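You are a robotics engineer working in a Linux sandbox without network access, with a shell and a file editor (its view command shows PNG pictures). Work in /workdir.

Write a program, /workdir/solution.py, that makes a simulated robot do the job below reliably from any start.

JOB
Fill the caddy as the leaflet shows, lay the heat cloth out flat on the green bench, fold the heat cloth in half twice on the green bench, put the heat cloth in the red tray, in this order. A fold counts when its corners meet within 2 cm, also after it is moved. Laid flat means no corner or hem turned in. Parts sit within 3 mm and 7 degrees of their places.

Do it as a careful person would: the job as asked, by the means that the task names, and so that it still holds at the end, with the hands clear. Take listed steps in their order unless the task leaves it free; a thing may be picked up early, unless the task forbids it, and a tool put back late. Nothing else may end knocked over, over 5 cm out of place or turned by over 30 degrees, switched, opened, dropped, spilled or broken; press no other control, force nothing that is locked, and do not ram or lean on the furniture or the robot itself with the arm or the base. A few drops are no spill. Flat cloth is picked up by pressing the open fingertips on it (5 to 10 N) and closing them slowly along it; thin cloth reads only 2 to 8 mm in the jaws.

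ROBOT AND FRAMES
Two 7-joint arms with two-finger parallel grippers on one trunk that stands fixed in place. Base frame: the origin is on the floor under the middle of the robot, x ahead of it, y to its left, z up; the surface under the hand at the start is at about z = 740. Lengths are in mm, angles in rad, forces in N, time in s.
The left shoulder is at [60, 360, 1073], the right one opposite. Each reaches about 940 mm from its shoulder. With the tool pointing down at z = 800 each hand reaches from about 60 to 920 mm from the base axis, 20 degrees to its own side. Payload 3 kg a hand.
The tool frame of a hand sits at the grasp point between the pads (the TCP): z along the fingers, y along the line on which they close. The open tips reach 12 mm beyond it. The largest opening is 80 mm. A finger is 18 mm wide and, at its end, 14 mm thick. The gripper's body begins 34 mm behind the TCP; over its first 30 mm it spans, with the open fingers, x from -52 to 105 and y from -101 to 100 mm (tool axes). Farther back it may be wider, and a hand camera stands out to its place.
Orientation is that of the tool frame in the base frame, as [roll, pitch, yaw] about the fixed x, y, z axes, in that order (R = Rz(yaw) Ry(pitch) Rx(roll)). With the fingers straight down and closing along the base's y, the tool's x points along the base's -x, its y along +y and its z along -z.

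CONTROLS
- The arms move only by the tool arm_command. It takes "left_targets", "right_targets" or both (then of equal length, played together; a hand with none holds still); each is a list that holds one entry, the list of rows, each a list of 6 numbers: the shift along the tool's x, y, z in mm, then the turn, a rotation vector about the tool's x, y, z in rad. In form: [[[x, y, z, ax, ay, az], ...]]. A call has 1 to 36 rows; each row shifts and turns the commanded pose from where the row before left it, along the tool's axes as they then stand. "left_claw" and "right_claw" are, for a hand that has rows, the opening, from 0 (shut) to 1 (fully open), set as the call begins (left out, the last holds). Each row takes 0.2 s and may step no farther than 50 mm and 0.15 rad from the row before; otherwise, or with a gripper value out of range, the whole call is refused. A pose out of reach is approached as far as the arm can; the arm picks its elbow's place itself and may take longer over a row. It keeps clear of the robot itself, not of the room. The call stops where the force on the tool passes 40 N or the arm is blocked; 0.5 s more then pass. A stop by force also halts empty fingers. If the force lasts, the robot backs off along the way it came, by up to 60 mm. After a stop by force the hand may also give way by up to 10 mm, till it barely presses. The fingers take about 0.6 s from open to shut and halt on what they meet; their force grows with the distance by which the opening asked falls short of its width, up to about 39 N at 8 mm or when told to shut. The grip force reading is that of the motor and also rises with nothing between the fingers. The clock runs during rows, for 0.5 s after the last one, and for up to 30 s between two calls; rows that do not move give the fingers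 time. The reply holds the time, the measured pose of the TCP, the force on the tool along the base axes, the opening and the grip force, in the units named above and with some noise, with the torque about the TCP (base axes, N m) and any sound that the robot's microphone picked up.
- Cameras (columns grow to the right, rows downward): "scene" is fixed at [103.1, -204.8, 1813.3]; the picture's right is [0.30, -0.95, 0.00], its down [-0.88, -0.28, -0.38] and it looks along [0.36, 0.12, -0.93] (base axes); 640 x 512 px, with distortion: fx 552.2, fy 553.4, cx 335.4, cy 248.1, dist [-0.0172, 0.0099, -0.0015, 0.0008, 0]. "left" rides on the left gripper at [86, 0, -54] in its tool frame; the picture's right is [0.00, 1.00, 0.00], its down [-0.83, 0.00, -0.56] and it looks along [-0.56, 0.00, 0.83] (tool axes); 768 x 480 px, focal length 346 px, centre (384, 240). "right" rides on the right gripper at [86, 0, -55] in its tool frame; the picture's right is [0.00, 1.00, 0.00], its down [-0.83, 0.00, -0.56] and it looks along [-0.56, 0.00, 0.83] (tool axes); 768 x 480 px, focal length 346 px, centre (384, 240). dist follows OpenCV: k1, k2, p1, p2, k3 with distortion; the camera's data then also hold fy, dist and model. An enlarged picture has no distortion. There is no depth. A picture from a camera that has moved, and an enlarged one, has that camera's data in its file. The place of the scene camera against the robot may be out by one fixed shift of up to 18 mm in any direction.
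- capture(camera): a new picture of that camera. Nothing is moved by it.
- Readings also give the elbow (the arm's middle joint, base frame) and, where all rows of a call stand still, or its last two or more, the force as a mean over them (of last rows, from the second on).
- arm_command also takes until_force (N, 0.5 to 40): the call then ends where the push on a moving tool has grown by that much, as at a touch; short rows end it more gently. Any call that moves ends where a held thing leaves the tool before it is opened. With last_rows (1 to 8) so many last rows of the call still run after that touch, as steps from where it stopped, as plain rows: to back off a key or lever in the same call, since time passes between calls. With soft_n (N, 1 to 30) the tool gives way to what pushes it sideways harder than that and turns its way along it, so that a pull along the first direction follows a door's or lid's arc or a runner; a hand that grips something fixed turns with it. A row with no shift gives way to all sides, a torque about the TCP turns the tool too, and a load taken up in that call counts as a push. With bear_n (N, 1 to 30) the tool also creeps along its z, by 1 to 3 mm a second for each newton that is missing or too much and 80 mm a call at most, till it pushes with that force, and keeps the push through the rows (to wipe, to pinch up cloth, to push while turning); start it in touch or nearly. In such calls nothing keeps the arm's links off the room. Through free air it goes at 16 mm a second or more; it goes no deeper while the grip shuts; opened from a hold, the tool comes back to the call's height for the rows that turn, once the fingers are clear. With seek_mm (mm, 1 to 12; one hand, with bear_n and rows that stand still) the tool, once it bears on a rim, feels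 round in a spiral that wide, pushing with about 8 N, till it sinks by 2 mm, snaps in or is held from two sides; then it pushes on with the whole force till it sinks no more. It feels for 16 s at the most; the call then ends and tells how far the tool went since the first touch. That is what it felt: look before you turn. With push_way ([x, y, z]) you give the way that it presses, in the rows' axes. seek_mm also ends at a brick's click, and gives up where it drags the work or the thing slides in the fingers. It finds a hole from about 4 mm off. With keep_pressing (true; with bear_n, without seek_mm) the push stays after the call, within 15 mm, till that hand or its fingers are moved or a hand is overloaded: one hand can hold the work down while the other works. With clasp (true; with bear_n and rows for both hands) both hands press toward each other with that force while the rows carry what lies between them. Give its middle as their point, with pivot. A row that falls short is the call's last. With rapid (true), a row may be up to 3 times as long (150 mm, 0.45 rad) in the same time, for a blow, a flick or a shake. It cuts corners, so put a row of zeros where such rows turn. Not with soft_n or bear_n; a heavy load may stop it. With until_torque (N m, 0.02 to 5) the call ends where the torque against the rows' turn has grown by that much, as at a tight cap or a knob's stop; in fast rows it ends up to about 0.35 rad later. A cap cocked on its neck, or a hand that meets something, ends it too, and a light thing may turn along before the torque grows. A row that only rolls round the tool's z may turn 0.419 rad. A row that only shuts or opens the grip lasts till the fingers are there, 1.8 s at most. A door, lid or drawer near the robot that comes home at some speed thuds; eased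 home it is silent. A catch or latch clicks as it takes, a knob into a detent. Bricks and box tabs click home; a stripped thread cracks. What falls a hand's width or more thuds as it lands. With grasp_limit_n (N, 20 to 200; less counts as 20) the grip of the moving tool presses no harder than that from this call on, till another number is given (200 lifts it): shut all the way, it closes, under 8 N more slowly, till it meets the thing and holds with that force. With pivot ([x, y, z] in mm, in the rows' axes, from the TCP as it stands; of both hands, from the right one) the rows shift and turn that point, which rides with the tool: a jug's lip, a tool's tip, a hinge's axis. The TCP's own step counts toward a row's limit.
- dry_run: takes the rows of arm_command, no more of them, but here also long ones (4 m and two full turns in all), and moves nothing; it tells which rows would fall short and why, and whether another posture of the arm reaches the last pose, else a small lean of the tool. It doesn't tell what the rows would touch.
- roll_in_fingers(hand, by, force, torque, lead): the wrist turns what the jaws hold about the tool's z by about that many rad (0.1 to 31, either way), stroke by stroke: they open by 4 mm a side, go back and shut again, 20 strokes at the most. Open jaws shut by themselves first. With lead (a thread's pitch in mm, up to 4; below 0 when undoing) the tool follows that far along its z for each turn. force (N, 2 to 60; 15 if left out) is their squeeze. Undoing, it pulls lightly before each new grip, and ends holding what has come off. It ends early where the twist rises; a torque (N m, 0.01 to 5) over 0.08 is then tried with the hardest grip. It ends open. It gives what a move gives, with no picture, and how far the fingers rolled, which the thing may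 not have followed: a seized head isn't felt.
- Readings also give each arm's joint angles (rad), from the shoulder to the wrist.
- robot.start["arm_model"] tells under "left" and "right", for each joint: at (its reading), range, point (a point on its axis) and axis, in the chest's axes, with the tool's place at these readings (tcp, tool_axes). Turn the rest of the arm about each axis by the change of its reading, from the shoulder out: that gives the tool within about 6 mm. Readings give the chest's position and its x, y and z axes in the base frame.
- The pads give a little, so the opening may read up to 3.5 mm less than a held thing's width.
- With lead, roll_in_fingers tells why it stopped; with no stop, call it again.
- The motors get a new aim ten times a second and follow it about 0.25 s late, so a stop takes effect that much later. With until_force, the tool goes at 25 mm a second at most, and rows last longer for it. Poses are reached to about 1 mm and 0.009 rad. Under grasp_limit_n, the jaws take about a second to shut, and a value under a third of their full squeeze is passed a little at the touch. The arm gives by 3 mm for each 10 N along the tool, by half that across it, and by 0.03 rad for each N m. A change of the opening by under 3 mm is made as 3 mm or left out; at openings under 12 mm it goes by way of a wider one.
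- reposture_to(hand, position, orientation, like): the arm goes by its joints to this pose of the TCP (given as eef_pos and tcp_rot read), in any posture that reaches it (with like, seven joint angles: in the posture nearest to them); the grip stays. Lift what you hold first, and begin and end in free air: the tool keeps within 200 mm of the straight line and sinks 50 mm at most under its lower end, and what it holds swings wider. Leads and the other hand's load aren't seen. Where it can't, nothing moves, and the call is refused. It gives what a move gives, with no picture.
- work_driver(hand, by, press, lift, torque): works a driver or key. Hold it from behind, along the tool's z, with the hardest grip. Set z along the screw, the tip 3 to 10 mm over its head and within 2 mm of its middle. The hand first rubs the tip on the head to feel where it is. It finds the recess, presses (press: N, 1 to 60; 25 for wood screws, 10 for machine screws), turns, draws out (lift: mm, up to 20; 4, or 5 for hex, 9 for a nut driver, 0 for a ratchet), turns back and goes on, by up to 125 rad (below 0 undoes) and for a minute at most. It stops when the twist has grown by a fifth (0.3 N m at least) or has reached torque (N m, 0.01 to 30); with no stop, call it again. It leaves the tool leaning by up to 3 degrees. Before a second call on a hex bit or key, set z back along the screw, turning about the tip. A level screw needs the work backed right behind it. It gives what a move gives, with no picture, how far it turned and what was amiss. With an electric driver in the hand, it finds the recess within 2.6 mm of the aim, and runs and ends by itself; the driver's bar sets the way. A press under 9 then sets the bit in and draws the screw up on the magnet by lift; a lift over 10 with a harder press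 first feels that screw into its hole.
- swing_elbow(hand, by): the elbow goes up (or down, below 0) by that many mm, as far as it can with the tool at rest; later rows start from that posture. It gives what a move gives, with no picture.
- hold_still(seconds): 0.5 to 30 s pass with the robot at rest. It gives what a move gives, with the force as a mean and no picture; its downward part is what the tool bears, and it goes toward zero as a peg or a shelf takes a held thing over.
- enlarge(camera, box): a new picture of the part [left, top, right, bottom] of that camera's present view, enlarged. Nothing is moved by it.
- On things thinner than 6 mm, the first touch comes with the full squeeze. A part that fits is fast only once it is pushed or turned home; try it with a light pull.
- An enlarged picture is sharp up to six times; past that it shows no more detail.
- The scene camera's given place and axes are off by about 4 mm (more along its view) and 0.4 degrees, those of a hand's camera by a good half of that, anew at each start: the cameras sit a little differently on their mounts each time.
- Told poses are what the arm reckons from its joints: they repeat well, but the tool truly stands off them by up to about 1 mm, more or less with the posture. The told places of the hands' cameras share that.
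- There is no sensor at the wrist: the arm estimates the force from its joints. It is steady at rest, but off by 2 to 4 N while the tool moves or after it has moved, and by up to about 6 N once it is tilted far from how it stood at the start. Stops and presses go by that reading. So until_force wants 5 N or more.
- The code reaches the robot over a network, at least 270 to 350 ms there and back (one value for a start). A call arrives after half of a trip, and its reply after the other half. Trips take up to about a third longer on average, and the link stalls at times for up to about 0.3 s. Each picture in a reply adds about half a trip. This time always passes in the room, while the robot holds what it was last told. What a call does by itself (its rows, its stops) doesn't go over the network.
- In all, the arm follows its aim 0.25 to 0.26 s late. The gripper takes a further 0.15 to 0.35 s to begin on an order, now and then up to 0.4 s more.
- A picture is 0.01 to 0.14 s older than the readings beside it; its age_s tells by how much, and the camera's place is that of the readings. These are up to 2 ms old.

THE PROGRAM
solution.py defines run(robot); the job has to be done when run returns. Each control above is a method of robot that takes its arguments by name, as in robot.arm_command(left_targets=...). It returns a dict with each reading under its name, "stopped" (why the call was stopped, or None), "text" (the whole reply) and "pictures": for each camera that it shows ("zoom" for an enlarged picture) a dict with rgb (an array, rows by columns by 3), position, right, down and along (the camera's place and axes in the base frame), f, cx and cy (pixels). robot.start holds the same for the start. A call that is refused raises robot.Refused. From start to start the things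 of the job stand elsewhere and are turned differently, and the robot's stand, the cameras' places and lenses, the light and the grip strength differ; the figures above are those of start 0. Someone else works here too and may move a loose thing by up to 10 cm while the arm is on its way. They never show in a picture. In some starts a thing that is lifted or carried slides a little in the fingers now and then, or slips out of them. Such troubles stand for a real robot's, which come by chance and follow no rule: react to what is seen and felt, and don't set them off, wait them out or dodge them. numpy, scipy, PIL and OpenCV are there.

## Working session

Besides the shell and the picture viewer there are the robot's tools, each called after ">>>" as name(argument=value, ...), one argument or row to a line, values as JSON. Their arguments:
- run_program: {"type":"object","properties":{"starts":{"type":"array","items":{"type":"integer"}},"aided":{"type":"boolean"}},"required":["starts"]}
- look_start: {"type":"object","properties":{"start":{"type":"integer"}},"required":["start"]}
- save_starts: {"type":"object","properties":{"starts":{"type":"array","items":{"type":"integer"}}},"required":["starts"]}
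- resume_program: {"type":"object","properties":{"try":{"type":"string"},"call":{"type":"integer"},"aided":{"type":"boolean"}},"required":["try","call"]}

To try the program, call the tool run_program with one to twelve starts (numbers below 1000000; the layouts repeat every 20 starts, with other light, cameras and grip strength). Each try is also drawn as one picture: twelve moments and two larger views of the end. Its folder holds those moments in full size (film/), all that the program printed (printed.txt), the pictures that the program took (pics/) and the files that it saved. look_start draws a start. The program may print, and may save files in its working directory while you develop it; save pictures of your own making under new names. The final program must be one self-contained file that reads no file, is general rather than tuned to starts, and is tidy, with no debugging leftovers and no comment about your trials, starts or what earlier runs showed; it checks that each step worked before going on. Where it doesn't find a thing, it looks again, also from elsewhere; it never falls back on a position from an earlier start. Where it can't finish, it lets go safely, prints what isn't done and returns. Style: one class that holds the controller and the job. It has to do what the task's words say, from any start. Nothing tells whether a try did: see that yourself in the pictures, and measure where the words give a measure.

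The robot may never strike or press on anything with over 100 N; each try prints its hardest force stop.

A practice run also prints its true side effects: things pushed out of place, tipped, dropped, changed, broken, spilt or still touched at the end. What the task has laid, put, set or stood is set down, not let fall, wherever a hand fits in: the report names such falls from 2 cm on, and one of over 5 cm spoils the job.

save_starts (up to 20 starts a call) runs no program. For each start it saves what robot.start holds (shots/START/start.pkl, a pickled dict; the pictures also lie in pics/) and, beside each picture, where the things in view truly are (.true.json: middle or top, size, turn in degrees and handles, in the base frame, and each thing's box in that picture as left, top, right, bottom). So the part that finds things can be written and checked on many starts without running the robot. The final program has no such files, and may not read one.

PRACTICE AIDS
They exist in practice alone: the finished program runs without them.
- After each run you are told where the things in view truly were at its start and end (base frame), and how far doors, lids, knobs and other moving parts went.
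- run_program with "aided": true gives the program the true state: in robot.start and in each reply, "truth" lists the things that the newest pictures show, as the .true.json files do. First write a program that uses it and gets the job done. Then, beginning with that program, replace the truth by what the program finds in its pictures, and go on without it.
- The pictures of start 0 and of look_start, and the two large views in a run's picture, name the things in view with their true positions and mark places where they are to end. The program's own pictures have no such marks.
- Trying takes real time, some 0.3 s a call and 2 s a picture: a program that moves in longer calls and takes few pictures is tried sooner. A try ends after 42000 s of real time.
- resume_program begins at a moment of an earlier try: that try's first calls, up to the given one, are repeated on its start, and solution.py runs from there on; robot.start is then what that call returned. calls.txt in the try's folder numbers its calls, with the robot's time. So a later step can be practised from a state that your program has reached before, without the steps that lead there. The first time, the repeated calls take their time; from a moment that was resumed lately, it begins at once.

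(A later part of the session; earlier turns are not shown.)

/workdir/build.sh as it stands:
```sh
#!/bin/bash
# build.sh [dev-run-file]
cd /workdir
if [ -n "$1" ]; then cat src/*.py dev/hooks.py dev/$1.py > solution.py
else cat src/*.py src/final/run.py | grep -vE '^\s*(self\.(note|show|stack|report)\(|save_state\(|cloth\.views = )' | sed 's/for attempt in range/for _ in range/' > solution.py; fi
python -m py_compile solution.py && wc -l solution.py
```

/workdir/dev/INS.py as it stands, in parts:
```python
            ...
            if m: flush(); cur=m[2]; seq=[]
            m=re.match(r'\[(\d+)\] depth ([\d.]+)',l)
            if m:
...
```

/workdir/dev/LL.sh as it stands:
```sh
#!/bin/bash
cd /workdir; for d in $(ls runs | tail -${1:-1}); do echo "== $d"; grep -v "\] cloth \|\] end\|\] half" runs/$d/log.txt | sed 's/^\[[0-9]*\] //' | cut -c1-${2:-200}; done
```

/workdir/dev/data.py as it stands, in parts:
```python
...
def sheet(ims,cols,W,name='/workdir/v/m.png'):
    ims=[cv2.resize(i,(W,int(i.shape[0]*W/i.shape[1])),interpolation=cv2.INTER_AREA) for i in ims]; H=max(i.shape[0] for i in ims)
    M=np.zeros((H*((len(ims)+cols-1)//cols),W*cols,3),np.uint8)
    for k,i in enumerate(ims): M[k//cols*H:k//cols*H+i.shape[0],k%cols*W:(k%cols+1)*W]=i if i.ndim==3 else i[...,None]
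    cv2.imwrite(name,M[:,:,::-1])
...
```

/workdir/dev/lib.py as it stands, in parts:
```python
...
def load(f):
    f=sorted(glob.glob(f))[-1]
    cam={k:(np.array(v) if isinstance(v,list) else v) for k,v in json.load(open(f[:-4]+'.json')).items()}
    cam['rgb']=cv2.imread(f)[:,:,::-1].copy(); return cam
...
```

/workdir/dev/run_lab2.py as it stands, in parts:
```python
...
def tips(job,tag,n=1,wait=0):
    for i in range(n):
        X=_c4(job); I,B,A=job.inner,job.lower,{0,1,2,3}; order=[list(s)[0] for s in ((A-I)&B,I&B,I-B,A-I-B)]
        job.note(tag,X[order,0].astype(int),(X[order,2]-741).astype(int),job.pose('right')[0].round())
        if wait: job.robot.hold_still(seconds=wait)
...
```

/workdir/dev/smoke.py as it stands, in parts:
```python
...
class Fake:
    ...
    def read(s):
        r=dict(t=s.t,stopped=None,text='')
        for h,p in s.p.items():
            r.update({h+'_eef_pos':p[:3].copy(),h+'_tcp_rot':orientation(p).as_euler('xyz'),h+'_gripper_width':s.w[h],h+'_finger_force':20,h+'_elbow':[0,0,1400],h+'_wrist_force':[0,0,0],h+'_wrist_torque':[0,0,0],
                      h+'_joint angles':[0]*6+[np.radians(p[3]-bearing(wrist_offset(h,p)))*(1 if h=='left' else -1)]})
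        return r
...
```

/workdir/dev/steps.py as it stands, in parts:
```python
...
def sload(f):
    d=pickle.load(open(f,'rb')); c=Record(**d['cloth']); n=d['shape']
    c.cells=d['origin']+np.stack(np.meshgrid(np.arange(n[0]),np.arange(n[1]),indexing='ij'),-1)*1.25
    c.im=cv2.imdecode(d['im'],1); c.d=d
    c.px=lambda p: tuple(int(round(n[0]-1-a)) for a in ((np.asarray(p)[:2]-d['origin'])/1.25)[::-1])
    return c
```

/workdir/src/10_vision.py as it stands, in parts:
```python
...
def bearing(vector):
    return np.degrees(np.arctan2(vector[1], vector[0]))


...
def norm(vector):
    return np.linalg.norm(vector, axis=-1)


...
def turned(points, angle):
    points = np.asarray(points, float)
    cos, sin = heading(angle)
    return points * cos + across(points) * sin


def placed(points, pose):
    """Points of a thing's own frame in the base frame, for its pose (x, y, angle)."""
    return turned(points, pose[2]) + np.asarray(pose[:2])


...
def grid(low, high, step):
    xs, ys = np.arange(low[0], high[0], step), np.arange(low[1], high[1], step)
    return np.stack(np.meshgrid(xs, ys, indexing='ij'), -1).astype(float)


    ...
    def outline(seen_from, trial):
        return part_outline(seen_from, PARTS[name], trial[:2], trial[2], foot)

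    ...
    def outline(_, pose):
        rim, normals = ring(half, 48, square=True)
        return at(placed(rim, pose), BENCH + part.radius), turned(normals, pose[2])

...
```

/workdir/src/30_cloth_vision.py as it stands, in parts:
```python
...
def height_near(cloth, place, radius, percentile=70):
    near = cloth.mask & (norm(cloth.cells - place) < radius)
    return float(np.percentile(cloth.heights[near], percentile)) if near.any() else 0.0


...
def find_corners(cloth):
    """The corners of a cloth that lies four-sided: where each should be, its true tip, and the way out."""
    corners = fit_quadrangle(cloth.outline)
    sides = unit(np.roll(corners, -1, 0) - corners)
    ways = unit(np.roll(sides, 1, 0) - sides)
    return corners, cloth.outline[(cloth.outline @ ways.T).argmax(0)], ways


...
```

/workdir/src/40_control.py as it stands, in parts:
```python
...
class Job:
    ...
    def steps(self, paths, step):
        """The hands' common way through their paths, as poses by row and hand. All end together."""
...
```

```bash
cd /workdir && cat src/20_hand.py; cat dev/tplan.py | head -60; python - <<E
import pickle
L=pickle.load(open('dev/layouts.pkl','rb')); print(type(L), len(L)); k=list(L)[0] if isinstance(L,dict) else 0; print(k, {a:type(b) for a,b in L[k].items()} if isinstance(L[k],dict) else type(L[k]))
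E
```

```text
# ---------------------------------------------------------------- the hand and its ways
# A tool pose is (x, y, z, yaw, pitch, roll). With all angles zero the fingers point down, close
# along y, and the camera is on the robot's side. Pitch leans the wrist away from the camera.

DOWN = Rotation.from_euler('y', 180, degrees=True)
SHOULDERS = {'left': np.array([60.0, 360.0, 1073.0]), 'right': np.array([60.0, -360.0, 1073.0])}
OTHER = {'left': 'right', 'right': 'left'}
WRIST_REACH = (292.0, 768.0)
OUTWARD = {'left': -90.0, 'right': 90.0}  # yaws at which the hands face each other, cameras outward
LEAFLET_TOP = BENCH + 265
CARRY = HOLE_FLOOR + TUBE.height + 28  # height at which the foot of a part clears all others


def orientation(poses):
    return Rotation.from_euler('ZYX', np.asarray(poses, float)[..., 3:], degrees=True) * DOWN


def tool_pose(place, height, yaw=0.0, pitch=0.0, roll=0.0):
    return np.array([place[0], place[1], height, yaw, pitch, roll], float)


def raised(poses, height):
    poses = np.array(poses, float)
    poses[..., 2] = height
    return poses


def pose_with(point, place, pose):
    """The pose, shifted so that a point of the tool's frame comes to a place."""
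    return np.r_[place - orientation(pose).apply(point), pose[3:]]


def rows_between(poses):
    """The rows of a command that leads through the poses."""
    turns = orientation(poses)
    back = turns[:-1].inv()
    return np.hstack([back.apply(np.diff(poses[:, :3], axis=0)), (back * turns[1:]).as_rotvec()]).tolist()


def wrist_offset(hand, poses):
    """From the shoulder to the wrist."""
    return poses[..., :3] - 210 * orientation(poses).apply(UP) - SHOULDERS[hand]


def strain(hand, poses):
    """How far poses go beyond the arm's easy range, in mm of reach or degrees of twist."""
    offset = wrist_offset(hand, poses)
    twist = (poses[..., 3] - bearing(offset.T)) * (1 if hand == 'left' else -1)
    return np.max([WRIST_REACH[0] - norm(offset), norm(offset) - WRIST_REACH[1], -200 - twist, twist - 110], 0)


def within_reach(hand, poses):
    """The poses, shifted toward or away from the shoulder as far as the arm needs it."""
    offset = wrist_offset(hand, poses)
    low, high = (np.sqrt(np.maximum(limit ** 2 - offset[:, 2] ** 2, 0)) for limit in WRIST_REACH)
    level = norm(offset[:, :2])
    poses = poses.copy()
    poses[:, :2] += unit(offset[:, :2]) * (np.clip(level, low, high) - level)[:, None]
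    return poses


def clearance(poses, opening, points, closing=False):
    """For each pose, how near the hand comes to any of the points; negative where it covers one."""
    half, inner = opening / 2, -1e3 if closing else opening / 2
    boxes = np.array([  # spans along the tool's x, sideways from its middle, and behind the TCP
        (-9, 9, inner, half + 14, -12, 6), (-9, 9, inner, half + 17, 6, 12), (-9, 9, inner, half + 21, 12, 17),
        (-10, 10, inner, half + 26, 17, 35), (-21, 21, -1e3, 101, 34, 100), (-27, 27, -1e3, 101, 55, 100),
        (-52, 0, -1e3, 17, 44, 100), (0, 80, -1e3, 17, 69, 100), (75, 106, -1e3, 16, 49, 100),
        (-58, 58, -1e3, 58, 100, 280)], np.float32)
    poses = np.atleast_2d(poses)
    nearest = np.full(len(poses), 60.0)
    for index, (pose, axes) in enumerate(zip(poses, orientation(poses).as_matrix())):
        local = ((points - pose[:3]) @ axes * (1, 1, -1)).astype(np.float32)
        local[:, 1] = np.abs(local[:, 1])
        local = local[(np.abs(local[:, :2]).max(1) < 150) & (local[:, 2] > -50), None]
        if len(local):
            outside = np.maximum(boxes[:, ::2] - local, local - boxes[:, 1::2])
            nearest[index] = (norm(np.maximum(outside, 0)) + np.minimum(outside.max(-1), 0)).min()
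    return nearest


def part_points(name, pose, foot=BENCH):
    """Points on the surface of an upright part."""
    part = PARTS[name]
    rim = placed(ring(part.radius, 16, part.square)[0], pose)
    top = part.height if name in TUBE_COLOURS else part.band[1]
    layers = [at(rim, foot + height) for height in np.arange(top, 20, -9)]
    return np.vstack(layers + [at([pose] * 3, foot + np.linspace(top, part.height, 3))])


def caddy_points(pose):
    return at(placed(grid((-85, -55), (86, 56), 10).reshape(-1, 2), pose), CADDY_TOP)


def leaflet_points(pose):
    points = grid((0, -216), (193, 217), 12).reshape(-1, 2)
    heights = np.interp(points[:, 0], (0, 136, 160, 193), (BENCH + 15, LEAFLET_TOP, LEAFLET_TOP, BENCH + 15))
    return at(placed(points, pose), heights)


def tray_points(pose):
    return at(placed(ring(115, 80, square=True)[0], pose), BENCH + 30)


def grip_options(name, pose, height, pitch, shift, opening, points):
    """The tool poses within reach that hold a standing part, with the room that each leaves."""
    yaws = pose[2] + np.arange(-450, 451, 90 if PARTS[name].square else 5)
    poses = np.column_stack([at(pose[:2] + heading(yaws) * shift, height), yaws, 0 * yaws + pitch, 0 * yaws])
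    strains = np.maximum(strain('left', poses), strain('left', poses + (0, 0, 70, 0, 0, 0)))
    poses, strains = poses[strains < 0], strains[strains < 0]
    room = clearance(poses, opening, points[norm(points[:, :2] - pose[:2]) < 230]) if len(poses) else strains
    return poses, room, 0.02 * np.maximum(strains + 30, 0)


def plan_transfers(name, start, goal, floor, points):
    """Ways to take a part from one pose to another, best first.

    The hand keeps its lean, so that the part stays upright. A deep grip holds best; where neighbours
    leave no room for it, it is higher or off centre, or ends a little above the floor of the hole.
    """
    part = PARTS[name]
    shifts, drops = ((0, -4, 4), (0, 6, 12, 16) if floor > BENCH else (0,)) if part.square else ((0,), (0,))
    plans = []
    for grip, pitch, shift, drop in product(part.grips, range(-30, 31, 10), shifts, drops):
        base = 0.15 * (grip - part.grips[0]) + max(0.04 * pitch, -0.08 * pitch) + 0.2 * abs(shift) + 0.13 * drop
        if len(plans) >= 8 and base > sorted(plan.cost for plan in plans)[7]:
            continue
        picks, pick_room, pick_cost = grip_options(name, start, BENCH + grip, pitch, shift,
                                                   2 * part.radius + 14, points)
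        places, room, cost = grip_options(name, goal, floor + drop + grip, pitch, shift, 2 * part.radius + 3, points)
        pick_cost = pick_cost + 0.06 * np.maximum(12 - pick_room, 0) ** 2 + 1e3 * (pick_room < 2)
        cost = cost + 0.25 * np.maximum(3 - room, 0) ** 2 + 1e3 * (room < -4)
        costs = base + pick_cost[:, None] + cost + 0.003 * np.abs(picks[:, 3:4] - places[:, 3])
        if costs.size and costs.min() < 1e3:
            pick, place = np.unravel_index(costs.argmin(), costs.shape)
            plans.append(Record(pick=picks[pick], place=places[place], shift=shift, drop=drop, cost=costs.min(),
                                carry=CARRY + grip))
    return sorted(plans, key=lambda plan: plan.cost)[:8]


def plan_rightings(name, pose, points, skews=(0, -40, 40)):
    """Ways to grip a part that lies, best first, each with the pitch at which the hand sets it down.

    A hand that leans far enough can stand the part up; the arm does that best with a lean to its side.
    Otherwise it only takes the part to a better place. Fingers that close askew turn the part their way.
    """
    part = PARTS[name]
    middle, plans = part.band[1] / 2, []
    for turn, pitch, share, skew in product(range(-540, 541, 180), (-27, -14, 0, 15, 30, 50), (0.45, 0.6, 0.75), skews):
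        place = placed((2 * middle * share - middle, 0), pose)
        pick = tool_pose(place, BENCH + 17 - 2 * (pitch == 0), pose[2] + turn + skew, pitch)
        upright = not skew and pitch == (-27 if turn % 360 else 50) and 2 * middle * share > 36
        twist = abs(pick[3] - bearing(place - SHOULDERS['left'][:2]) + 60)
        if strain('left', raised([pick] * 2, (pick[2], 960))).max() > 0 or (abs(pitch) > 20 and twist > 80):
            continue
        opening = 2 * part.radius + (34 if skew else 16)
        room = clearance(pick, opening, points)[0]
        if room > 2:
            foot = at(placed((-middle, 0), pose), BENCH + part.radius) if upright else at(place, BENCH)
            cost = 0.1 * abs(2 * middle * share - 65) + 0.02 * twist + 0.4 * abs(skew) - min(room, 12) - 8 * upright
            plans.append(Record(pick=pick, opening=opening, foot=foot, upright=upright, turn=turn, cost=cost,
                                pitch=pitch + upright * (90 if turn % 360 else -90)))
    return sorted(plans, key=lambda plan: plan.cost)[:8]
import sys,time; sys.path.insert(0,'/workdir/dev')
from truth import truth
exec(open('/workdir/src/10_vision.py').read()+open('/workdir/src/20_hand.py').read())
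np.set_printoptions(precision=1,suppress=True,linewidth=200)
NAME={'short candle':'candle','candle block':'block','glue bottle':'glue',**{c+' stringer tube':c for c in TUBE_COLOURS}}
for s in range(20):
    T=truth(s); t0=time.time()
    c=[t for t in T if t['name']=='wooden caddy'][0]; cad=np.r_[c['centre'][:2],c['yaw']]
    L=[t for t in T if t['name']=='leaflet']
    fixed=[caddy_points(cad)]
    if L:
        y=wrap(L[0]['yaw']+90,180); fixed.append(leaflet_points(np.r_[np.array(L[0]['centre'][:2])-heading(y)*96.5,y]))
    loose=[(NAME[t['name']],np.r_[t['centre'][:2],t['yaw']]) for t in T if t['name'] in NAME]
    out=[]
    for n,h in zip(list(TUBE_COLOURS)+['candle','candle','block','glue'],TUBE_HOLES+CANDLE_HOLES+[BLOCK_HOLE,GLUE_HOLE]):
        k=[i for i,l in enumerate(loose) if l[0]==n]; goal=np.r_[placed(h,cad),cad[2]]
        if k:
            p=loose.pop(k[0])[1]
            P=plan_transfers(n,p,goal,HOLE_FLOOR,np.vstack(fixed+[part_points(*l) for l in loose]))
            if not P: out.append(n+' NONE')
            else:
                b=P[0]
                if b.cost>1.5: out.append(f"{n} c{b.cost:.1f} g{b.carry-CARRY:.0f} p{b.pick[4]:.0f} y{b.pick[3]:.0f}>{b.place[3]:.0f} s{b.shift} d{b.drop} room{np.array(b.room)}")
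        fixed.append(part_points(n,goal,HOLE_FLOOR))
    print(s,round(cad[2]),*out,f'{time.time()-t0:.0f}s',sep=' | ')
<class 'list'> 20
0 {'bench': <class 'numpy.ndarray'>, 'leaflet': <class 'numpy.ndarray'>, 'tray': <class 'numpy.ndarray'>, 'traym': <class 'numpy.ndarray'>, 'caddy': <class 'numpy.ndarray'>}
```

```bash
cd /workdir && dev/LL.sh 2 140 | grep -v pinch; for s in 240 242 243 247 250 254 256 257 258 259; do echo $s; grep "stack\|FOLDED 165" runs/133_start$s/log.txt | head -7| cut -c1-170; done; python - <<E
import pickle,numpy as np
L=pickle.load(open('dev/layouts.pkl','rb'))
for i,l in enumerate(L): print(i,l['bench'][:,0].min().round(),l['tray'].round(),l['caddy'].round(),l['leaflet'].round())
E
```

```text
== 138_start247
off 20 45.0 [ 220. -167. 1016.   90.   23.    0.]
stack hang [-16   0   6 -15] [8 0 0 6] [56 51 47 57] 30 4.4 [28. 22.  8. -2.]
in [216 209 200 193] [-35 -38 -42 -32] 201.0
stack hang [ -8   0   8 -11] [ 4  0 -1  6] [-179 -182 -187 -178] 26 4.4 [18.  8. -2. -4.]
move (['stopped in row 10 (right hand): the held thing left the tool; the commanded pose is now the measured one'], [('right', ([ 284., -109
move ('ELBOW', [('right', ([  75.,  -37., 1121.]), ([510.,  -8., 767.,  90.,  23.,  -0.]))])
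stack drawn [13  0 10  8] [-17   0  -1  -6] [0 5 3 6] 22 5.2 
move (['stopped in row 5 (right hand): the held thing left the tool; the commanded pose is now the measured one'], [('right', ([478., -18., 
off 20 45.0 [ 220. -167. 1016.   90.   23.    0.]
stack hang [ -7   0   4 -11] [ 4  0 -1  1] [50 48 46 55] 30 4.8 [ 20.  -2.  -5. -10.]
in [220 200 192 186] [-30 -40 -42 -33] 199.0
stack hang [-9  0  6 -8] [ 4  0 -4 -2] [-182 -186 -188 -179] 33 4.8 [ 18.  -3.  -9. -14.]
stack drawn [ 4  0 17 13] [  0   0  -7 -12] [ 0 16  9 12] 20 4.8 
== 139_start243
off 0 45.0 [ 220.  -88. 1016.   90.   23.    0.]
stack hang [-18   0  -6 -11] [ 6  0 -4 -4] [54 46 53 56] 32 5.0 [-17. -20. -34. -47.]
in [191 189 175 161] [-36 -45 -38  -9] 200.0
stack hang [-20   0  -6 -16] [10  0 -3  2] [-184 -191 -185 -181] 39 5.0 [  3.  -3. -12. -35.]
stack drawn [-4  0  1 -5] [ 6  0 -5 -2] [ 2  7  7 19] 19 5.0 
off 0 45.0 [ 220.  -88. 1016.   90.   23.    0.]
stack hang [-13   0  -5 -18] [ 7  0 -5  0] [47 43 50 56] 35 4.8 [-19. -19. -32. -49.]
in [176 176 162 149] [-43 -45 -39   0] 200.0
stack hang [ -13    0    4 -137] [   8    0  -11 -143] [-187 -190 -185    8] 209 4.8 [ 32.  30.  10. -36.]
stack drawn [-4  0  4 -3] [  5   0 -10  -4] [ 3  6  6 15] 17 4.8 
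240
[648] stack hang [-16   0   4 -12] [11  0 -5  1] [52 49 50 57] 26 5.5 [16. 14. 10.  3.]
[671] stack drawn [-7  0  4 -1] [ 4  0 -6 -6] [0 2 3 4] 15 5.7 
[676] stack arc [-7  0  5  1] [ 3  0 -7 -6] [0 2 3 4] 16 5.5 
[680] stack bent [-9  0  4 -1] [ 3  0 -6 -6] [0 2 3 4] 16 5.2 
[705] FOLDED 165.0 False [162. 167. 175. 178.] [9.] ([[0, 0, 0], [-10, -6, 5], [-14, -3, 3], [-8, 1, 3]], [15])
[1297] stack hang [-13   0 -17 -14] [4 0 4 4] [54 48 57 55] 39 4.9 [ -8. -24. -44. -47.]
[1321] stack drawn [-1  0  6  3] [ 4  0 -3 -1] [ 0  4 13 18] 19 4.9 
242
[728] stack hang [-12   0  -6 -12] [ 6  0 -2  4] [51 47 53 53] 34 5.0 [ -8. -20. -39. -42.]
[740] stack drawn [ 2  0  1 -1] [ 1  0 -1  3] [0 1 6 9] 10 4.7 
[746] stack arc [ 2  0  1 -1] [-1  0 -2  2] [0 1 6 9] 10 4.7 
[749] stack bent [ 2  0  2 -1] [-1  0 -1  2] [0 1 6 9] 10 4.7 
[771] FOLDED 165.0 True [168. 171. 171. 173.] [7.] ([[0, 0, 1], [2, 0, 6], [-2, 0, 9], [2, 1, 0]], [10])
[860] FOLDED 165.0 True [167. 169. 170. 170.] [4.] ([[0, 0, 6], [1, -2, 11], [-1, 0, 13], [0, 0, 4]], [9])
243
[1477] stack hang [-11   0  15  -2] [10  0 -9 -2] [52 51 47 54] 38 5.5 [-13. -27. -32. -40.]
[1500] stack drawn [-33   0   7   0] [15  0 -1  0] [ 0  0  3 15] 44 5.5 
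[1506] stack arc [-32   0   7   1] [19  0 -2  0] [ 0  0  1 14] 44 5.1 
[1510] stack bent [-34   0   6   1] [18  0 -3  0] [ 0  0  1 14] 45 5.0 
[1534] FOLDED 165.0 False [163. 163. 171. 174.] [10.] ([[0, 0, 0], [30, 23, 0], [36, 27, 2], [31, 23, 16]], [45])
247
[851] stack hang [-18   0  11 -14] [ 8  0 -8  1] [54 47 45 56] 37 4.8 [  9.   2. -10. -13.]
[875] stack drawn [-33   0   7 -16] [20  0 -3  7] [0 7 5 8] 46 5.2 
[880] stack arc [-36   0   7 -16] [16  0 -1  5] [0 6 5 8] 46 5.2 
[884] stack bent [-35   0   7 -16] [16  0 -1  6] [0 7 5 8] 46 4.8 
[907] FOLDED 165.0 False [166. 172. 174. 175.] [18.] ([[0, 0, 0], [-21, -1, 8], [-45, 3, 5], [-38, 1, 7]], [45])
250
254
256
257
[614] stack hang [-11   0 -10 -16] [ 8  0 11 12] [50 48 47 51] 25 5.1 [24. 18. 10.  3.]
[626] stack drawn [ 0  0  0 -2] [4 0 1 2] [0 2 3 5] 6 4.6 
[630] stack arc [-1  0  0 -3] [4 0 1 2] [0 2 3 5] 5 4.6 
[634] stack bent [-1  0  0 -2] [4 0 1 1] [0 1 3 5] 6 4.9 
[656] FOLDED 165.0 True [167. 169. 169. 171.] [5.] ([[0, 0, 1], [-1, 0, 3], [-2, -2, 5], [-4, 0, 0]], [6])
[740] FOLDED 165.0 True [168. 169. 170. 172.] [5.] ([[0, 0, 5], [1, 0, 7], [-1, 0, 9], [-1, 2, 4]], [5])
258
[623] stack hang [-21   0  -7 -25] [ 8  0 -3  9] [54 45 52 56] 36 4.8 [ -6. -23. -35. -42.]
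[637] stack drawn [ -6   0  -1 -11] [ 6  0 -2  4] [ 0  1  8 11] 15 3.8 
[643] stack arc [ -6   0  -1 -10] [ 6  0 -3  5] [ 0  1  8 11] 15 4.1 
[647] stack bent [ -6   0  -1 -10] [ 6  0 -3  5] [ 0  1  8 11] 15 4.3 
[669] FOLDED 165.0 True [166. 169. 172. 174.] [7.] ([[0, 0, 1], [2, -2, 8], [-7, -8, 11], [-7, -3, 0]], [15])
[754] FOLDED 165.0 True [166. 168. 171. 176.] [7.] ([[0, 0, 5], [1, -4, 13], [-6, -1, 16], [-6, 4, 4]], [14])
259
[1016] stack hang [ 2  0  8 -3] [ -5   0 -11 -17] [51 49 51 63] 40 4.9 [ -4. -23. -26. -42.]
[1030] stack drawn [  5   0  -3 -11] [-18   0  -3  -6] [ 0  1  3 19] 27 4.7 
[1036] stack arc [  3   0  -2 -10] [-18   0  -2  -4] [ 0  1  3 19] 28 4.5 
[1039] stack bent [  2   0  -3 -10] [-18   0  -1  -4] [ 0  1  3 19] 27 4.9 
[1060] FOLDED 165.0 True [161. 167. 169. 170.] [6.] ([[0, 0, 0], [-19, -6, 19], [-17, 3, 3], [-18, 6, 1]], [28])
[1154] FOLDED 165.0 True [168. 170. 173. 175.] [4.] ([[0, 0, 4], [-7, -5, 24], [0, 4, 8], [-1, 8, 7]], [22])
0 225.0 [ 440. -485.    0.] [436. 249.  26.] [678.  66.  10.]
1 320.0 [ 540. -435.    0.] [621. 442. 170.] [770. 214.   0.]
2 370.0 [ 590. -335.    0.] [595. 367.  86.] [778. 430.  -8.]
3 220.0 [ 440. -335.    0.] [456. 295. 253.] [614. 422.   0.]
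4 320.0 [ 540. -435.    0.] [451. 183.  86.] [750. 230.  -2.]
5 320.0 [ 540. -385.    0.] [530. 167.  81.] [734. 198.   2.]
6 275.0 [ 490. -385.    0.] [447. 227. 276.] [714. 302.  -8.]
7 220.0 [ 440. -435.    0.] [425. 161. 296.] [678. 282.   6.]
8 320.0 [ 540. -285.    0.] [493. 327. 271.] [766. 398.   4.]
9 370.0 [ 590. -335.    0.] [581. 440. 126.] [814. 370.   2.]
10 220.0 [ 440. -385.    0.] [470. 394.  87.] [614. 358.   2.]
11 270.0 [ 490. -335.    0.] [476. 292. 237.] [690. 370.   8.]
12 270.0 [ 490. -335.    0.] [473. 296. 350.] [654. 262.   0.]
13 220.0 [ 440. -435.    0.] [436. 156. 296.] [662. 222.  -4.]
14 320.0 [ 540. -385.    0.] [509. 473.  88.] [754. 318. -10.]
15 220.0 [ 440. -335.    0.] [397. 235. 195.] [678. 346.  -2.]
16 320.0 [ 540. -385.    0.] [518. 329. 278.] [730. 318.  -8.]
17 320.0 [ 540. -385.    0.] [512. 125. 175.] [738. 374.  -8.]
18 270.0 [ 490. -335.    0.] [497. 247. 299.] [710. 286.   0.]
19 370.0 [ 590. -385.    0.] [578. 424.  76.] [830. 226.   0.]
```

```bash
cd /workdir && cat dev/steps.py; cat dev/QC.py; grep -l "FOLDED 165" runs/*/log.txt | cut -d/ -f2 | cut -d_ -f1 | uniq -c | tr '\n' ' '
```

```text
exec(open('/workdir/dev/V.py').read().split("if __name__")[0])
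def sload(f):
    d=pickle.load(open(f,'rb')); c=Record(**d['cloth']); n=d['shape']
    c.cells=d['origin']+np.stack(np.meshgrid(np.arange(n[0]),np.arange(n[1]),indexing='ij'),-1)*1.25
    c.im=cv2.imdecode(d['im'],1); c.d=d
    c.px=lambda p: tuple(int(round(n[0]-1-a)) for a in ((np.asarray(p)[:2]-d['origin'])/1.25)[::-1])
    return c
# QC.py RUN... : measures of seen quarters against the truth
import sys,re; exec(open('/workdir/dev/steps.py').read())
rows=[]
for run in sys.argv[1:]:
  for d in sorted(glob.glob(f'/workdir/runs/{run}_start*')):
    L=open(d+'/log.txt').read()
    for m in re.finditer(r'FOLDED 165.*\n\[\d+\] STEP (\d+)',L):
        c=sload(f'{d}/steps/{int(m[1]):02d}.pkl')
        if not c.d['truth']: continue
        T=np.array(c.d['truth']['own_corners']); Q,tips,ways=find_corners(c); i=norm(Q-T[:,:2].mean(0)).argmin(); S=np.sort(norm(np.roll(Q,-1,0)-Q))
        D=max(norm(a-b) for a,b in combinations(T,2)); D2=max(norm((a-b)[:2]) for a,b in combinations(T,2)); tray=norm(c.centre-c.d['known']['tray'][:2])<60
        rows.append((D,f"{d[14:].replace('_start',':')}:{m[1]} {'T' if tray else 'b'} D{D:.0f} xy{D2:.0f} z{T[:,2].max()-741:.0f} | {S[0]:.0f} {S[-1]:.0f} tip{norm(tips-Q)[i]:.0f} h"+' '.join(f'{height_near(c,tips[i]-ways[i]*a,r,p):.0f}' for a,r,p in((8,8,50),(14,14,85),(20,20,90)))))
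for _,r in sorted(rows): print(r)
      1 073       1 077       1 082       1 087       6 088       6 089       3 097       7 104       7 107       8 113       9 123       4 132       9 133 
```

```bash
cd /workdir && time python dev/smoke.py 123_start204 2>&1 | tail -5
```

```text
2354 solution.py
start204 [ 539. -435.    0.] sq [ 550. -190.    0.] half [ 570. -150.   -2.] q (array([ 624., -174.,  -70.]), 45, ('r', -22, array([265., -30.]), -157)) [  -5.   -5. -135.] [90, 0, 0] 4.1
    [('rub', 2, 0), ('rub', 2, 0), ('rub', 2, 0), ('rub', 2, 0), ('FLIP co1.0 co1.0', 2, 0), ('co1.0', 1, 0)] 4.2
real	0m11.685s
user	0m11.314s
sys	0m0.282s
```

```bash
cd /workdir && python dev/QC.py 113 123 132 133; cat > dev/QV.py <<'E'
# QV.py RUN... : close-ups of the loose corner of seen quarters
import sys,re; exec(open('/workdir/dev/steps.py').read())
rows=[]
for run in sys.argv[1:]:
  for d in sorted(glob.glob(f'/workdir/runs/{run}_start*')):
    L=open(d+'/log.txt').read()
    for m in re.finditer(r'FOLDED 165.*\n\[\d+\] STEP (\d+)',L):
        c=sload(f'{d}/steps/{int(m[1]):02d}.pkl')
        if not c.d['truth']: continue
        T=np.array(c.d['truth']['own_corners']); Q,tips,ways=find_corners(c); i=norm(Q-T[:,:2].mean(0)).argmin()
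        D=max(norm(a-b) for a,b in combinations(T,2)); tray=norm(c.centre-c.d['known']['tray'][:2])<60
        if tray!=bool(os.environ.get('T')) or D>80: continue
        pose=np.r_[Q[i],bearing(ways[i])-45]; g=placed(grid((-85,-85),(20,20),0.45).reshape(-1,2),pose); n=int(len(g)**.5)
        p=(c.im.shape[0]-1-(g-c.d['origin'])/1.25).reshape(n,n,2).astype(np.float32); im=cv2.remap(c.im,p[...,1],p[...,0],cv2.INTER_CUBIC)
        for t in T:
            u=(turned(t[:2]-pose[:2],-pose[2])+85)/0.45; cv2.circle(im,(int(u[1]),int(u[0])),2,(0,255,255),-1)
        cv2.putText(im,f"{d[14:].replace('_start',':')} D{D:.0f}",(2,16),0,0.5,(255,255,255),1); rows.append((D,len(rows),im))
sheet([r[2] for r in sorted(rows)],7,220)
E
python dev/QV.py 113 123 132 133
```

```text
113:189:7 b D5 xy4 z4 | 163 170 tip6 h8 9 10
133:257:9 T D5 xy3 z9 | 168 172 tip5 h11 13 14
133:257:7 b D6 xy4 z5 | 167 171 tip5 h7 8 9
123:208:9 b D7 xy7 z3 | 165 171 tip6 h8 12 12
113:189:9 T D7 xy7 z8 | 169 172 tip4 h12 14 15
113:191:10 T D7 xy6 z11 | 165 172 tip6 h13 17 17
123:209:11 T D8 xy6 z11 | 166 171 tip4 h12 14 14
123:209:9 b D8 xy6 z6 | 165 172 tip6 h8 9 9
132:221:8 b D8 xy7 z4 | 168 173 tip7 h6 7 7
133:242:11 T D9 xy3 z13 | 167 170 tip4 h12 14 15
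132:226:19 b D10 xy8 z8 | 166 170 tip12 h9 10 11
133:242:9 b D10 xy4 z9 | 168 173 tip7 h9 12 12
113:192:10 b D10 xy10 z6 | 164 173 tip8 h10 12 12
123:205:33 b D11 xy7 z10 | 164 173 tip6 h12 12 12
123:205:35 T D11 xy9 z15 | 166 171 tip3 h14 17 19
123:208:11 T D11 xy11 z8 | 165 176 tip6 h9 14 15
113:191:8 b D11 xy10 z7 | 165 175 tip7 h8 11 11
113:194:8 b D11 xy8 z11 | 166 173 tip6 h14 17 17
113:194:10 T D12 xy9 z14 | 167 172 tip4 h17 17 17
133:258:9 T D14 xy11 z16 | 166 176 tip7 h14 15 15
133:258:7 b D15 xy11 z11 | 166 174 tip7 h9 11 11
133:240:7 b D15 xy14 z5 | 162 178 tip9 h6 9 10
123:213:29 b D16 xy14 z12 | 159 179 tip11 h15 15 15
133:240:19 b D19 xy10 z18 | 162 176 tip12 h19 19 19
133:259:15 T D22 xy14 z24 | 168 175 tip4 h15 23 21
123:213:10 T D23 xy21 z22 | 160 180 tip15 h10 17 17
113:187:10 b D23 xy18 z18 | 163 170 tip6 h5 14 14
113:187:12 T D23 xy17 z22 | 165 172 tip6 h10 15 15
132:230:9 b D24 xy23 z9 | 165 168 tip9 h14 15 15
123:213:8 b D24 xy16 z27 | 164 170 tip5 h13 21 21
123:203:16 b D25 xy24 z10 | 164 178 tip13 h12 15 15
113:195:12 b D27 xy26 z14 | 167 184 tip21 h8 9 10
123:204:25 b D28 xy27 z2 | 165 187 tip21 h6 10 12
133:259:13 b D28 xy20 z19 | 161 170 tip6 h10 13 12
123:215:9 b D29 xy29 z3 | 161 178 tip18 h6 9 10
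123:207:10 b D31 xy31 z8 | 159 170 tip9 h12 21 23
123:204:8 b D33 xy33 z5 | 165 174 tip13 h9 17 21
113:200:9 b D35 xy35 z4 | 156 175 tip16 h5 7 8
113:190:8 b D36 xy36 z5 | 144 184 tip19 h7 11 11
123:201:8 b D37 xy37 z5 | 163 185 tip30 h4 7 8
133:244:21 b D38 xy27 z27 | 166 180 tip16 h4 21 21
133:243:23 b D45 xy45 z16 | 163 174 tip10 h12 17 17
133:247:12 b D45 xy45 z8 | 166 175 tip18 h7 15 15
132:233:8 b D219 xy219 z19 | 150 194 tip6 h4 8 8
133:252:15 b D295 xy295 z21 | 199 259 tip71 h21 25 29
```

View /workdir/v/m.png

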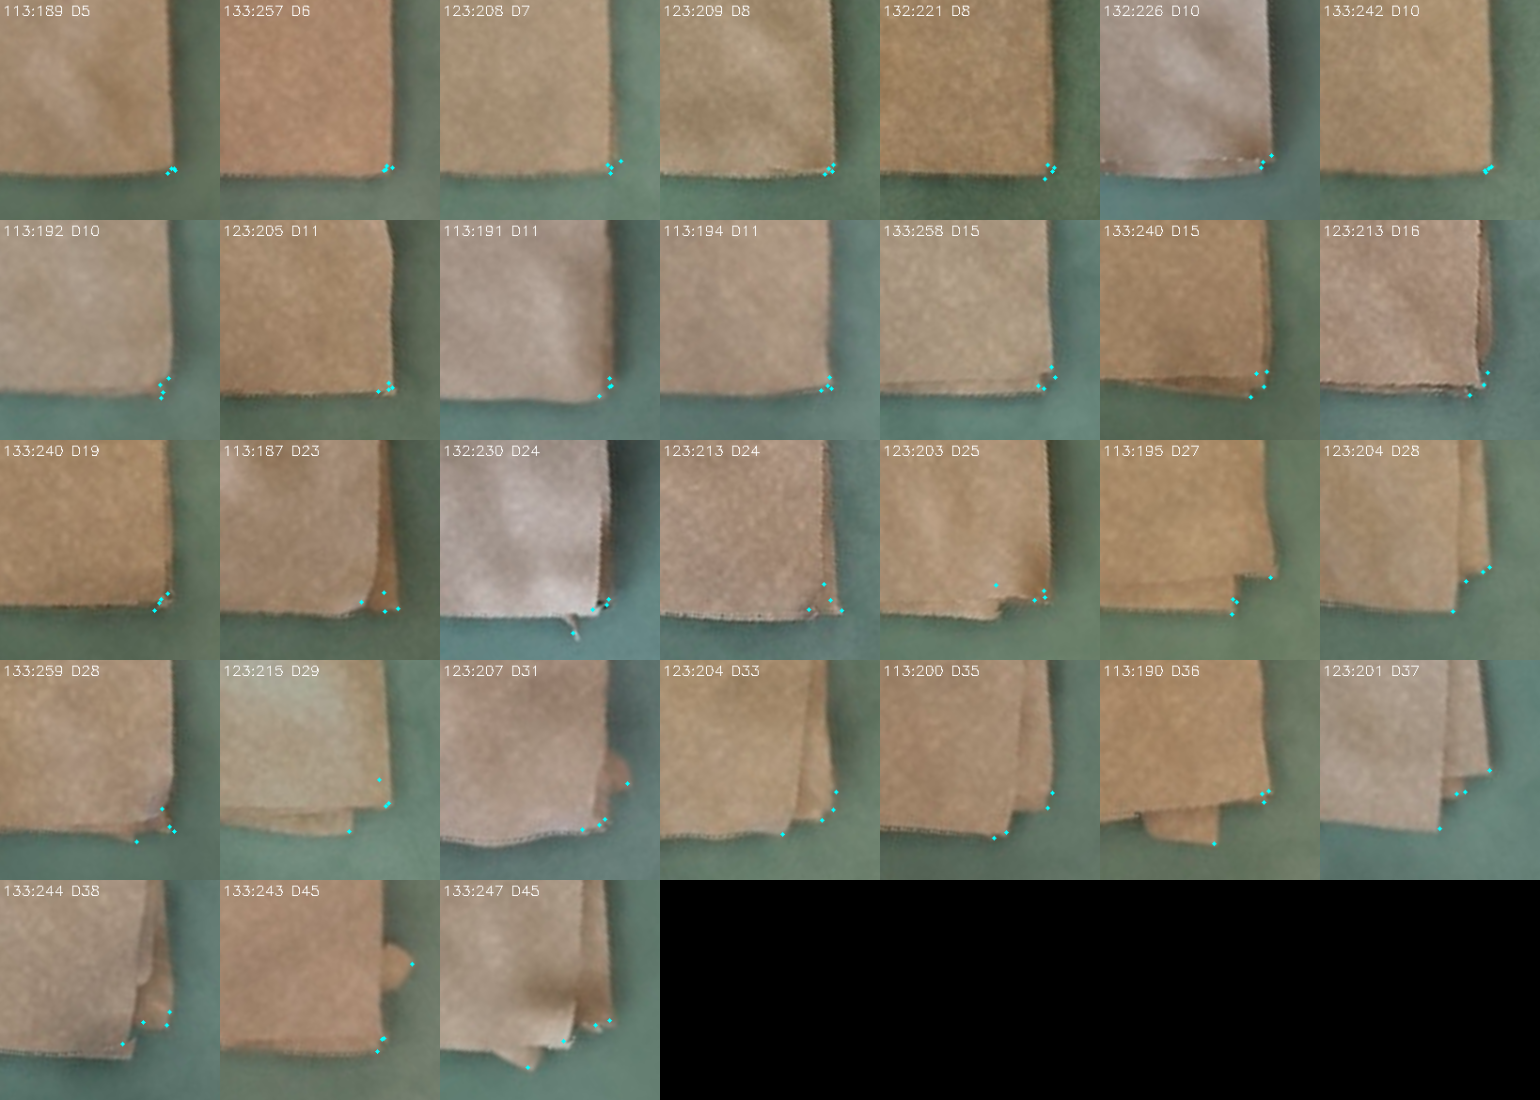

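```bash
cd /workdir && cat > dev/QF.py <<'E'
# QF.py LEN RUN... : outline measures of seen folds against the truth
import sys,re; exec(open('/workdir/dev/steps.py').read())
rows=[]; LEN=sys.argv[1]
for run in sys.argv[2:]:
  for d in sorted(glob.glob(f'/workdir/runs/{run}_start*')):
    L=open(d+'/log.txt').read()
    for m in re.finditer(r'FOLDED '+LEN+r'.*\n\[\d+\] STEP (\d+)',L):
        c=sload(f'{d}/steps/{int(m[1]):02d}.pkl')
        if not c.d['truth']: continue
        TT=np.array(c.d['truth']['own_corners']); Q,tips,ways=find_corners(c); S=np.sort(norm(np.roll(Q,-1,0)-Q)); tray=norm(c.centre-c.d['known']['tray'][:2])<60
        o=np.argsort(norm(TT-TT[0]))
        for T in ([TT] if LEN=='165' else [TT[o[:2]],TT[o[2:]]]):
            i=norm(Q-T[:,:2].mean(0)).argmin(); D=max(norm(a-b) for a,b in combinations(T,2)); D2=max(norm((a-b)[:2]) for a,b in combinations(T,2))
            near=c.outline[norm(c.outline-Q[i])<75]; hull=cv2.convexHull(np.float32(np.vstack([near,c.centre])))
            notch=max(cv2.pointPolygonTest(hull,tuple(map(float,p)),True) for p in near)
            U=turned(near-Q[i],45-bearing(ways[i])); blunt=(U.max(0).sum()-U.sum(1).max())
            rows.append((D,f"{d[14:].replace('_start',':')}:{m[1]} {'T' if tray else 'b'} D{D:.0f} xy{D2:.0f} z{T[:,2].max()-741:.0f} | {' '.join(f'{s:.0f}' for s in S)} tip{norm(tips-Q)[i]:.0f} n{notch:.1f} b{blunt:.0f} out{U.max():.0f} h{height_near(c,tips[i]-ways[i]*14,14,85):.0f}"))
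R=[r for _,r in sorted(rows)]; k=int(os.environ.get('K',0))
print('\n'.join(R[k:]))
if k: print('skipped max',[max(float(re.search(' '+t+r'([\d.]+)',r)[1]) for r in R[:k]) for t in ('tip','n','b','out','h')])
E
python dev/QF.py 165 113 123 132 133; K=70 python dev/QF.py 330 104 107 113 123 132 133
```

```text
113:189:7 b D5 xy4 z4 | 163 167 169 170 tip6 n0.5 b6 out-0 h9
133:257:9 T D5 xy3 z9 | 168 169 170 172 tip5 n1.0 b7 out-0 h13
133:257:7 b D6 xy4 z5 | 167 169 169 171 tip5 n0.9 b6 out-0 h8
123:208:9 b D7 xy7 z3 | 165 169 170 171 tip6 n0.8 b8 out0 h12
113:189:9 T D7 xy7 z8 | 169 169 169 172 tip4 n1.0 b7 out2 h14
113:191:10 T D7 xy6 z11 | 165 168 171 172 tip6 n1.6 b7 out0 h17
123:209:11 T D8 xy6 z11 | 166 167 170 171 tip4 n1.0 b6 out0 h14
123:209:9 b D8 xy6 z6 | 165 166 171 172 tip6 n0.6 b7 out-0 h9
132:221:8 b D8 xy7 z4 | 168 168 169 173 tip7 n0.6 b6 out-1 h7
133:242:11 T D9 xy3 z13 | 167 169 170 170 tip4 n1.0 b6 out-0 h14
132:226:19 b D10 xy8 z8 | 166 167 170 170 tip12 n1.0 b10 out-2 h10
133:242:9 b D10 xy4 z9 | 168 171 171 173 tip7 n0.6 b8 out-0 h12
113:192:10 b D10 xy10 z6 | 164 170 171 173 tip8 n0.7 b9 out-0 h12
123:205:33 b D11 xy7 z10 | 164 167 170 173 tip6 n1.3 b5 out-1 h12
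123:205:35 T D11 xy9 z15 | 166 170 171 171 tip3 n1.6 b5 out1 h17
123:208:11 T D11 xy11 z8 | 165 170 174 176 tip6 n1.8 b10 out2 h14
113:191:8 b D11 xy10 z7 | 165 167 168 175 tip7 n2.1 b8 out-0 h11
113:194:8 b D11 xy8 z11 | 166 170 171 173 tip6 n0.7 b7 out-0 h17
113:194:10 T D12 xy9 z14 | 167 168 171 172 tip4 n1.0 b7 out1 h17
133:258:9 T D14 xy11 z16 | 166 168 171 176 tip7 n1.0 b9 out0 h15
133:258:7 b D15 xy11 z11 | 166 169 172 174 tip7 n1.0 b9 out-0 h11
133:240:7 b D15 xy14 z5 | 162 167 175 178 tip9 n1.7 b10 out0 h9
123:213:29 b D16 xy14 z12 | 159 166 179 179 tip11 n1.0 b13 out-1 h15
133:240:19 b D19 xy10 z18 | 162 167 173 176 tip12 n1.1 b11 out-2 h19
133:259:15 T D22 xy14 z24 | 168 170 173 175 tip4 n1.0 b6 out0 h23
123:213:10 T D23 xy21 z22 | 160 163 177 180 tip15 n5.3 b14 out-1 h17
113:187:10 b D23 xy18 z18 | 163 165 166 170 tip6 n0.6 b4 out1 h14
113:187:12 T D23 xy17 z22 | 165 166 171 172 tip6 n1.1 b6 out1 h15
132:230:9 b D24 xy23 z9 | 165 166 168 168 tip9 n2.9 b12 out1 h15
123:213:8 b D24 xy16 z27 | 164 166 170 170 tip5 n1.0 b5 out1 h21
123:203:16 b D25 xy24 z10 | 164 166 172 178 tip13 n1.2 b12 out-2 h15
113:195:12 b D27 xy26 z14 | 167 168 177 184 tip21 n6.9 b23 out0 h9
123:204:25 b D28 xy27 z2 | 165 167 175 187 tip21 n4.2 b20 out-3 h10
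133:259:13 b D28 xy20 z19 | 161 167 169 170 tip6 n2.8 b9 out2 h13
123:215:9 b D29 xy29 z3 | 161 169 173 178 tip18 n5.2 b16 out-2 h9
123:207:10 b D31 xy31 z8 | 159 165 170 170 tip9 n4.5 b20 out7 h21
123:204:8 b D33 xy33 z5 | 165 168 169 174 tip13 n3.3 b16 out0 h17
113:200:9 b D35 xy35 z4 | 156 172 174 175 tip16 n4.9 b19 out-0 h7
113:190:8 b D36 xy36 z5 | 144 165 174 184 tip19 n11.1 b24 out3 h11
123:201:8 b D37 xy37 z5 | 163 164 184 185 tip30 n5.4 b27 out-4 h7
133:244:21 b D38 xy27 z27 | 166 167 173 180 tip16 n2.6 b17 out-1 h21
133:243:23 b D45 xy45 z16 | 163 163 171 174 tip10 n6.3 b19 out7 h17
133:247:12 b D45 xy45 z8 | 166 172 174 175 tip18 n5.5 b24 out5 h15
132:233:8 b D219 xy219 z19 | 150 170 184 194 tip6 n7.9 b16 out12 h8
133:252:15 b D295 xy295 z21 | 199 225 257 259 tip71 n2.4 b56 out1 h25
132:221:6 b D8 xy8 z0 | 168 170 334 338 tip4 n1.2 b4 out1 h3
133:258:5 b D8 xy6 z6 | 167 168 335 342 tip4 n1.7 b6 out1 h9
113:195:10 b D8 xy8 z1 | 168 169 337 337 tip5 n1.1 b8 out1 h10
113:200:7 b D8 xy8 z1 | 168 168 335 339 tip6 n0.6 b8 out1 h5
132:221:6 b D8 xy7 z4 | 168 170 334 338 tip5 n1.7 b6 out2 h7
132:235:22 b D9 xy8 z1 | 166 169 336 343 tip3 n1.1 b5 out0 h8
104:167:9 b D9 xy9 z3 | 161 172 332 340 tip7 n0.9 b8 out0 h10
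107:180:8 b D9 xy9 z0 | 167 170 331 342 tip10 n1.6 b11 out1 h8
132:222:6 b D9 xy3 z12 | 169 169 336 339 tip0 n1.6 b4 out3 h12
132:231:19 b D9 xy5 z16 | 165 168 335 339 tip4 n1.9 b4 out2 h14
123:201:17 b D9 xy9 z1 | 168 168 333 339 tip8 n1.5 b10 out2 h9
132:235:14 b D9 xy9 z1 | 168 170 339 340 tip3 n1.1 b5 out1 h9
123:201:6 b D9 xy9 z0 | 168 170 337 337 tip9 n1.0 b14 out1 h7
123:209:7 b D9 xy9 z3 | 168 169 334 338 tip5 n1.1 b5 out1 h7
132:235:14 b D9 xy9 z1 | 168 170 339 340 tip7 n1.1 b8 out1 h6
123:201:17 b D9 xy7 z8 | 168 168 333 339 tip5 n1.8 b5 out2 h13
107:183:9 b D9 xy9 z7 | 168 170 335 340 tip3 n1.6 b3 out1 h13
123:213:27 b D9 xy5 z8 | 168 170 336 341 tip5 n0.9 b6 out1 h11
123:207:8 b D10 xy8 z5 | 169 170 337 341 tip3 n0.9 b4 out1 h11
123:213:6 b D10 xy9 z4 | 167 169 336 341 tip2 n1.6 b3 out2 h9
133:259:11 b D10 xy1 z10 | 168 170 336 339 tip2 n1.2 b4 out1 h14
132:231:7 b D10 xy10 z2 | 166 168 334 339 tip4 n1.1 b3 out2 h3
107:183:9 b D10 xy10 z4 | 168 170 335 340 tip5 n1.1 b7 out1 h10
132:230:7 b D10 xy9 z5 | 169 169 334 336 tip4 n1.3 b4 out1 h8
113:185:7 b D10 xy10 z3 | 164 171 301 328 tip6 n1.3 b6 out0 h5
132:226:7 b D11 xy11 z0 | 166 169 339 341 tip8 n1.1 b10 out0 h8
132:231:7 b D11 xy9 z5 | 166 168 334 339 tip7 n1.2 b10 out0 h6
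123:205:6 b D11 xy11 z1 | 169 170 336 339 tip4 n1.4 b4 out0 h9
107:181:9 b D11 xy10 z5 | 168 169 328 344 tip9 n1.3 b10 out-0 h11
133:244:19 b D11 xy8 z8 | 168 169 329 344 tip6 n1.1 b6 out-1 h11
123:205:6 b D11 xy11 z2 | 169 170 336 339 tip5 n1.3 b7 out1 h6
123:204:23 b D11 xy11 z5 | 167 168 335 341 tip9 n0.9 b9 out1 h10
133:247:10 b D11 xy11 z0 | 168 168 337 342 tip10 n0.9 b11 out-0 h9
133:243:21 b D12 xy4 z13 | 169 170 338 338 tip7 n2.3 b6 out3 h14
113:188:6 b D12 xy12 z7 | 169 171 336 336 tip3 n2.0 b4 out1 h10
123:204:6 b D12 xy12 z0 | 169 170 340 340 tip9 n3.0 b14 out1 h7
132:223:7 b D12 xy12 z3 | 169 170 338 338 tip4 n1.8 b4 out3 h8
132:231:19 b D12 xy12 z5 | 165 168 335 339 tip5 n1.7 b7 out1 h7
133:258:5 b D12 xy11 z6 | 167 168 335 342 tip5 n1.7 b4 out2 h5
104:166:5 b D13 xy13 z2 | 170 170 333 340 tip3 n0.7 b2 out1 h7
133:247:10 b D13 xy3 z13 | 168 168 337 342 tip5 n2.4 b7 out2 h15
104:167:9 b D13 xy10 z9 | 161 172 332 340 tip2 n0.9 b2 out2 h10
123:208:7 b D14 xy9 z10 | 169 170 339 340 tip7 n1.1 b8 out1 h9
132:227:21 b D14 xy7 z12 | 167 170 336 340 tip1 n0.9 b3 out1 h12
107:184:8 b D14 xy10 z10 | 166 170 330 336 tip7 n1.2 b8 out-0 h12
132:226:28 b D15 xy8 z17 | 166 166 333 341 tip5 n1.1 b5 out1 h17
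133:252:13 b D16 xy12 z10 | 169 170 334 346 tip4 n0.9 b4 out0 h11
133:259:11 b D16 xy6 z15 | 168 170 336 339 tip6 n0.9 b9 out1 h8
132:235:6 b D16 xy16 z1 | 166 172 312 315 tip59 n6.1 b63 out9 h23
123:205:31 b D17 xy17 z15 | 170 171 334 340 tip3 n3.1 b7 out2 h21
123:213:6 b D17 xy12 z13 | 167 169 336 341 tip7 n1.0 b8 out2 h7
132:235:22 b D19 xy13 z14 | 166 169 336 343 tip8 n3.5 b12 out2 h12
113:187:8 b D20 xy16 z12 | 165 167 330 344 tip4 n0.5 b4 out1 h9
132:224:25 b D21 xy8 z20 | 170 170 340 341 tip7 n1.4 b11 out1 h15
133:252:13 b D22 xy22 z3 | 169 170 334 346 tip9 n3.8 b12 out1 h9
113:200:7 b D27 xy26 z3 | 168 168 335 339 tip6 n1.3 b7 out0 h7
104:157:9 b D28 xy28 z0 | 162 169 332 344 tip7 n4.0 b9 out2 h6
107:184:8 b D35 xy35 z6 | 166 170 330 336 tip6 n2.3 b7 out1 h14
123:203:14 b D35 xy35 z7 | 168 169 332 341 tip4 n1.0 b4 out0 h14
104:165:7 b D37 xy37 z0 | 168 169 309 316 tip18 n10.4 b21 out12 h17
133:244:19 b D43 xy41 z12 | 168 169 329 344 tip8 n4.5 b12 out3 h14
107:177:12 b D45 xy45 z0 | 180 186 292 321 tip8 n0.9 b7 out1 h4
107:177:12 b D69 xy69 z0 | 180 186 292 321 tip9 n7.2 b9 out12 h43
113:185:7 b D72 xy72 z0 | 164 171 301 328 tip46 n2.1 b26 out5 h8Traceback (most recent call last):
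  File "/workdir/dev/QF.py", line 20, in <module>
    if k: print('skipped max',[max(float(re.search(' '+t+r'([\d.]+)',r)[1]) for r in R[:k]) for t in ('tip','n','b','out','h')])
                               ~~~^^^^^^^^^^^^^^^^^^^^^^^^^^^^^^^^^^^^^^^^^^^^^^^^^^^^^^^^^
  File "/workdir/dev/QF.py", line 20, in <genexpr>
    if k: print('skipped max',[max(float(re.search(' '+t+r'([\d.]+)',r)[1]) for r in R[:k]) for t in ('tip','n','b','out','h')])
                                         ~~~~~~~~~~~~~~~~~~~~~~~~~~~~~~^^^
TypeError: 'NoneType' object is not subscriptable
```

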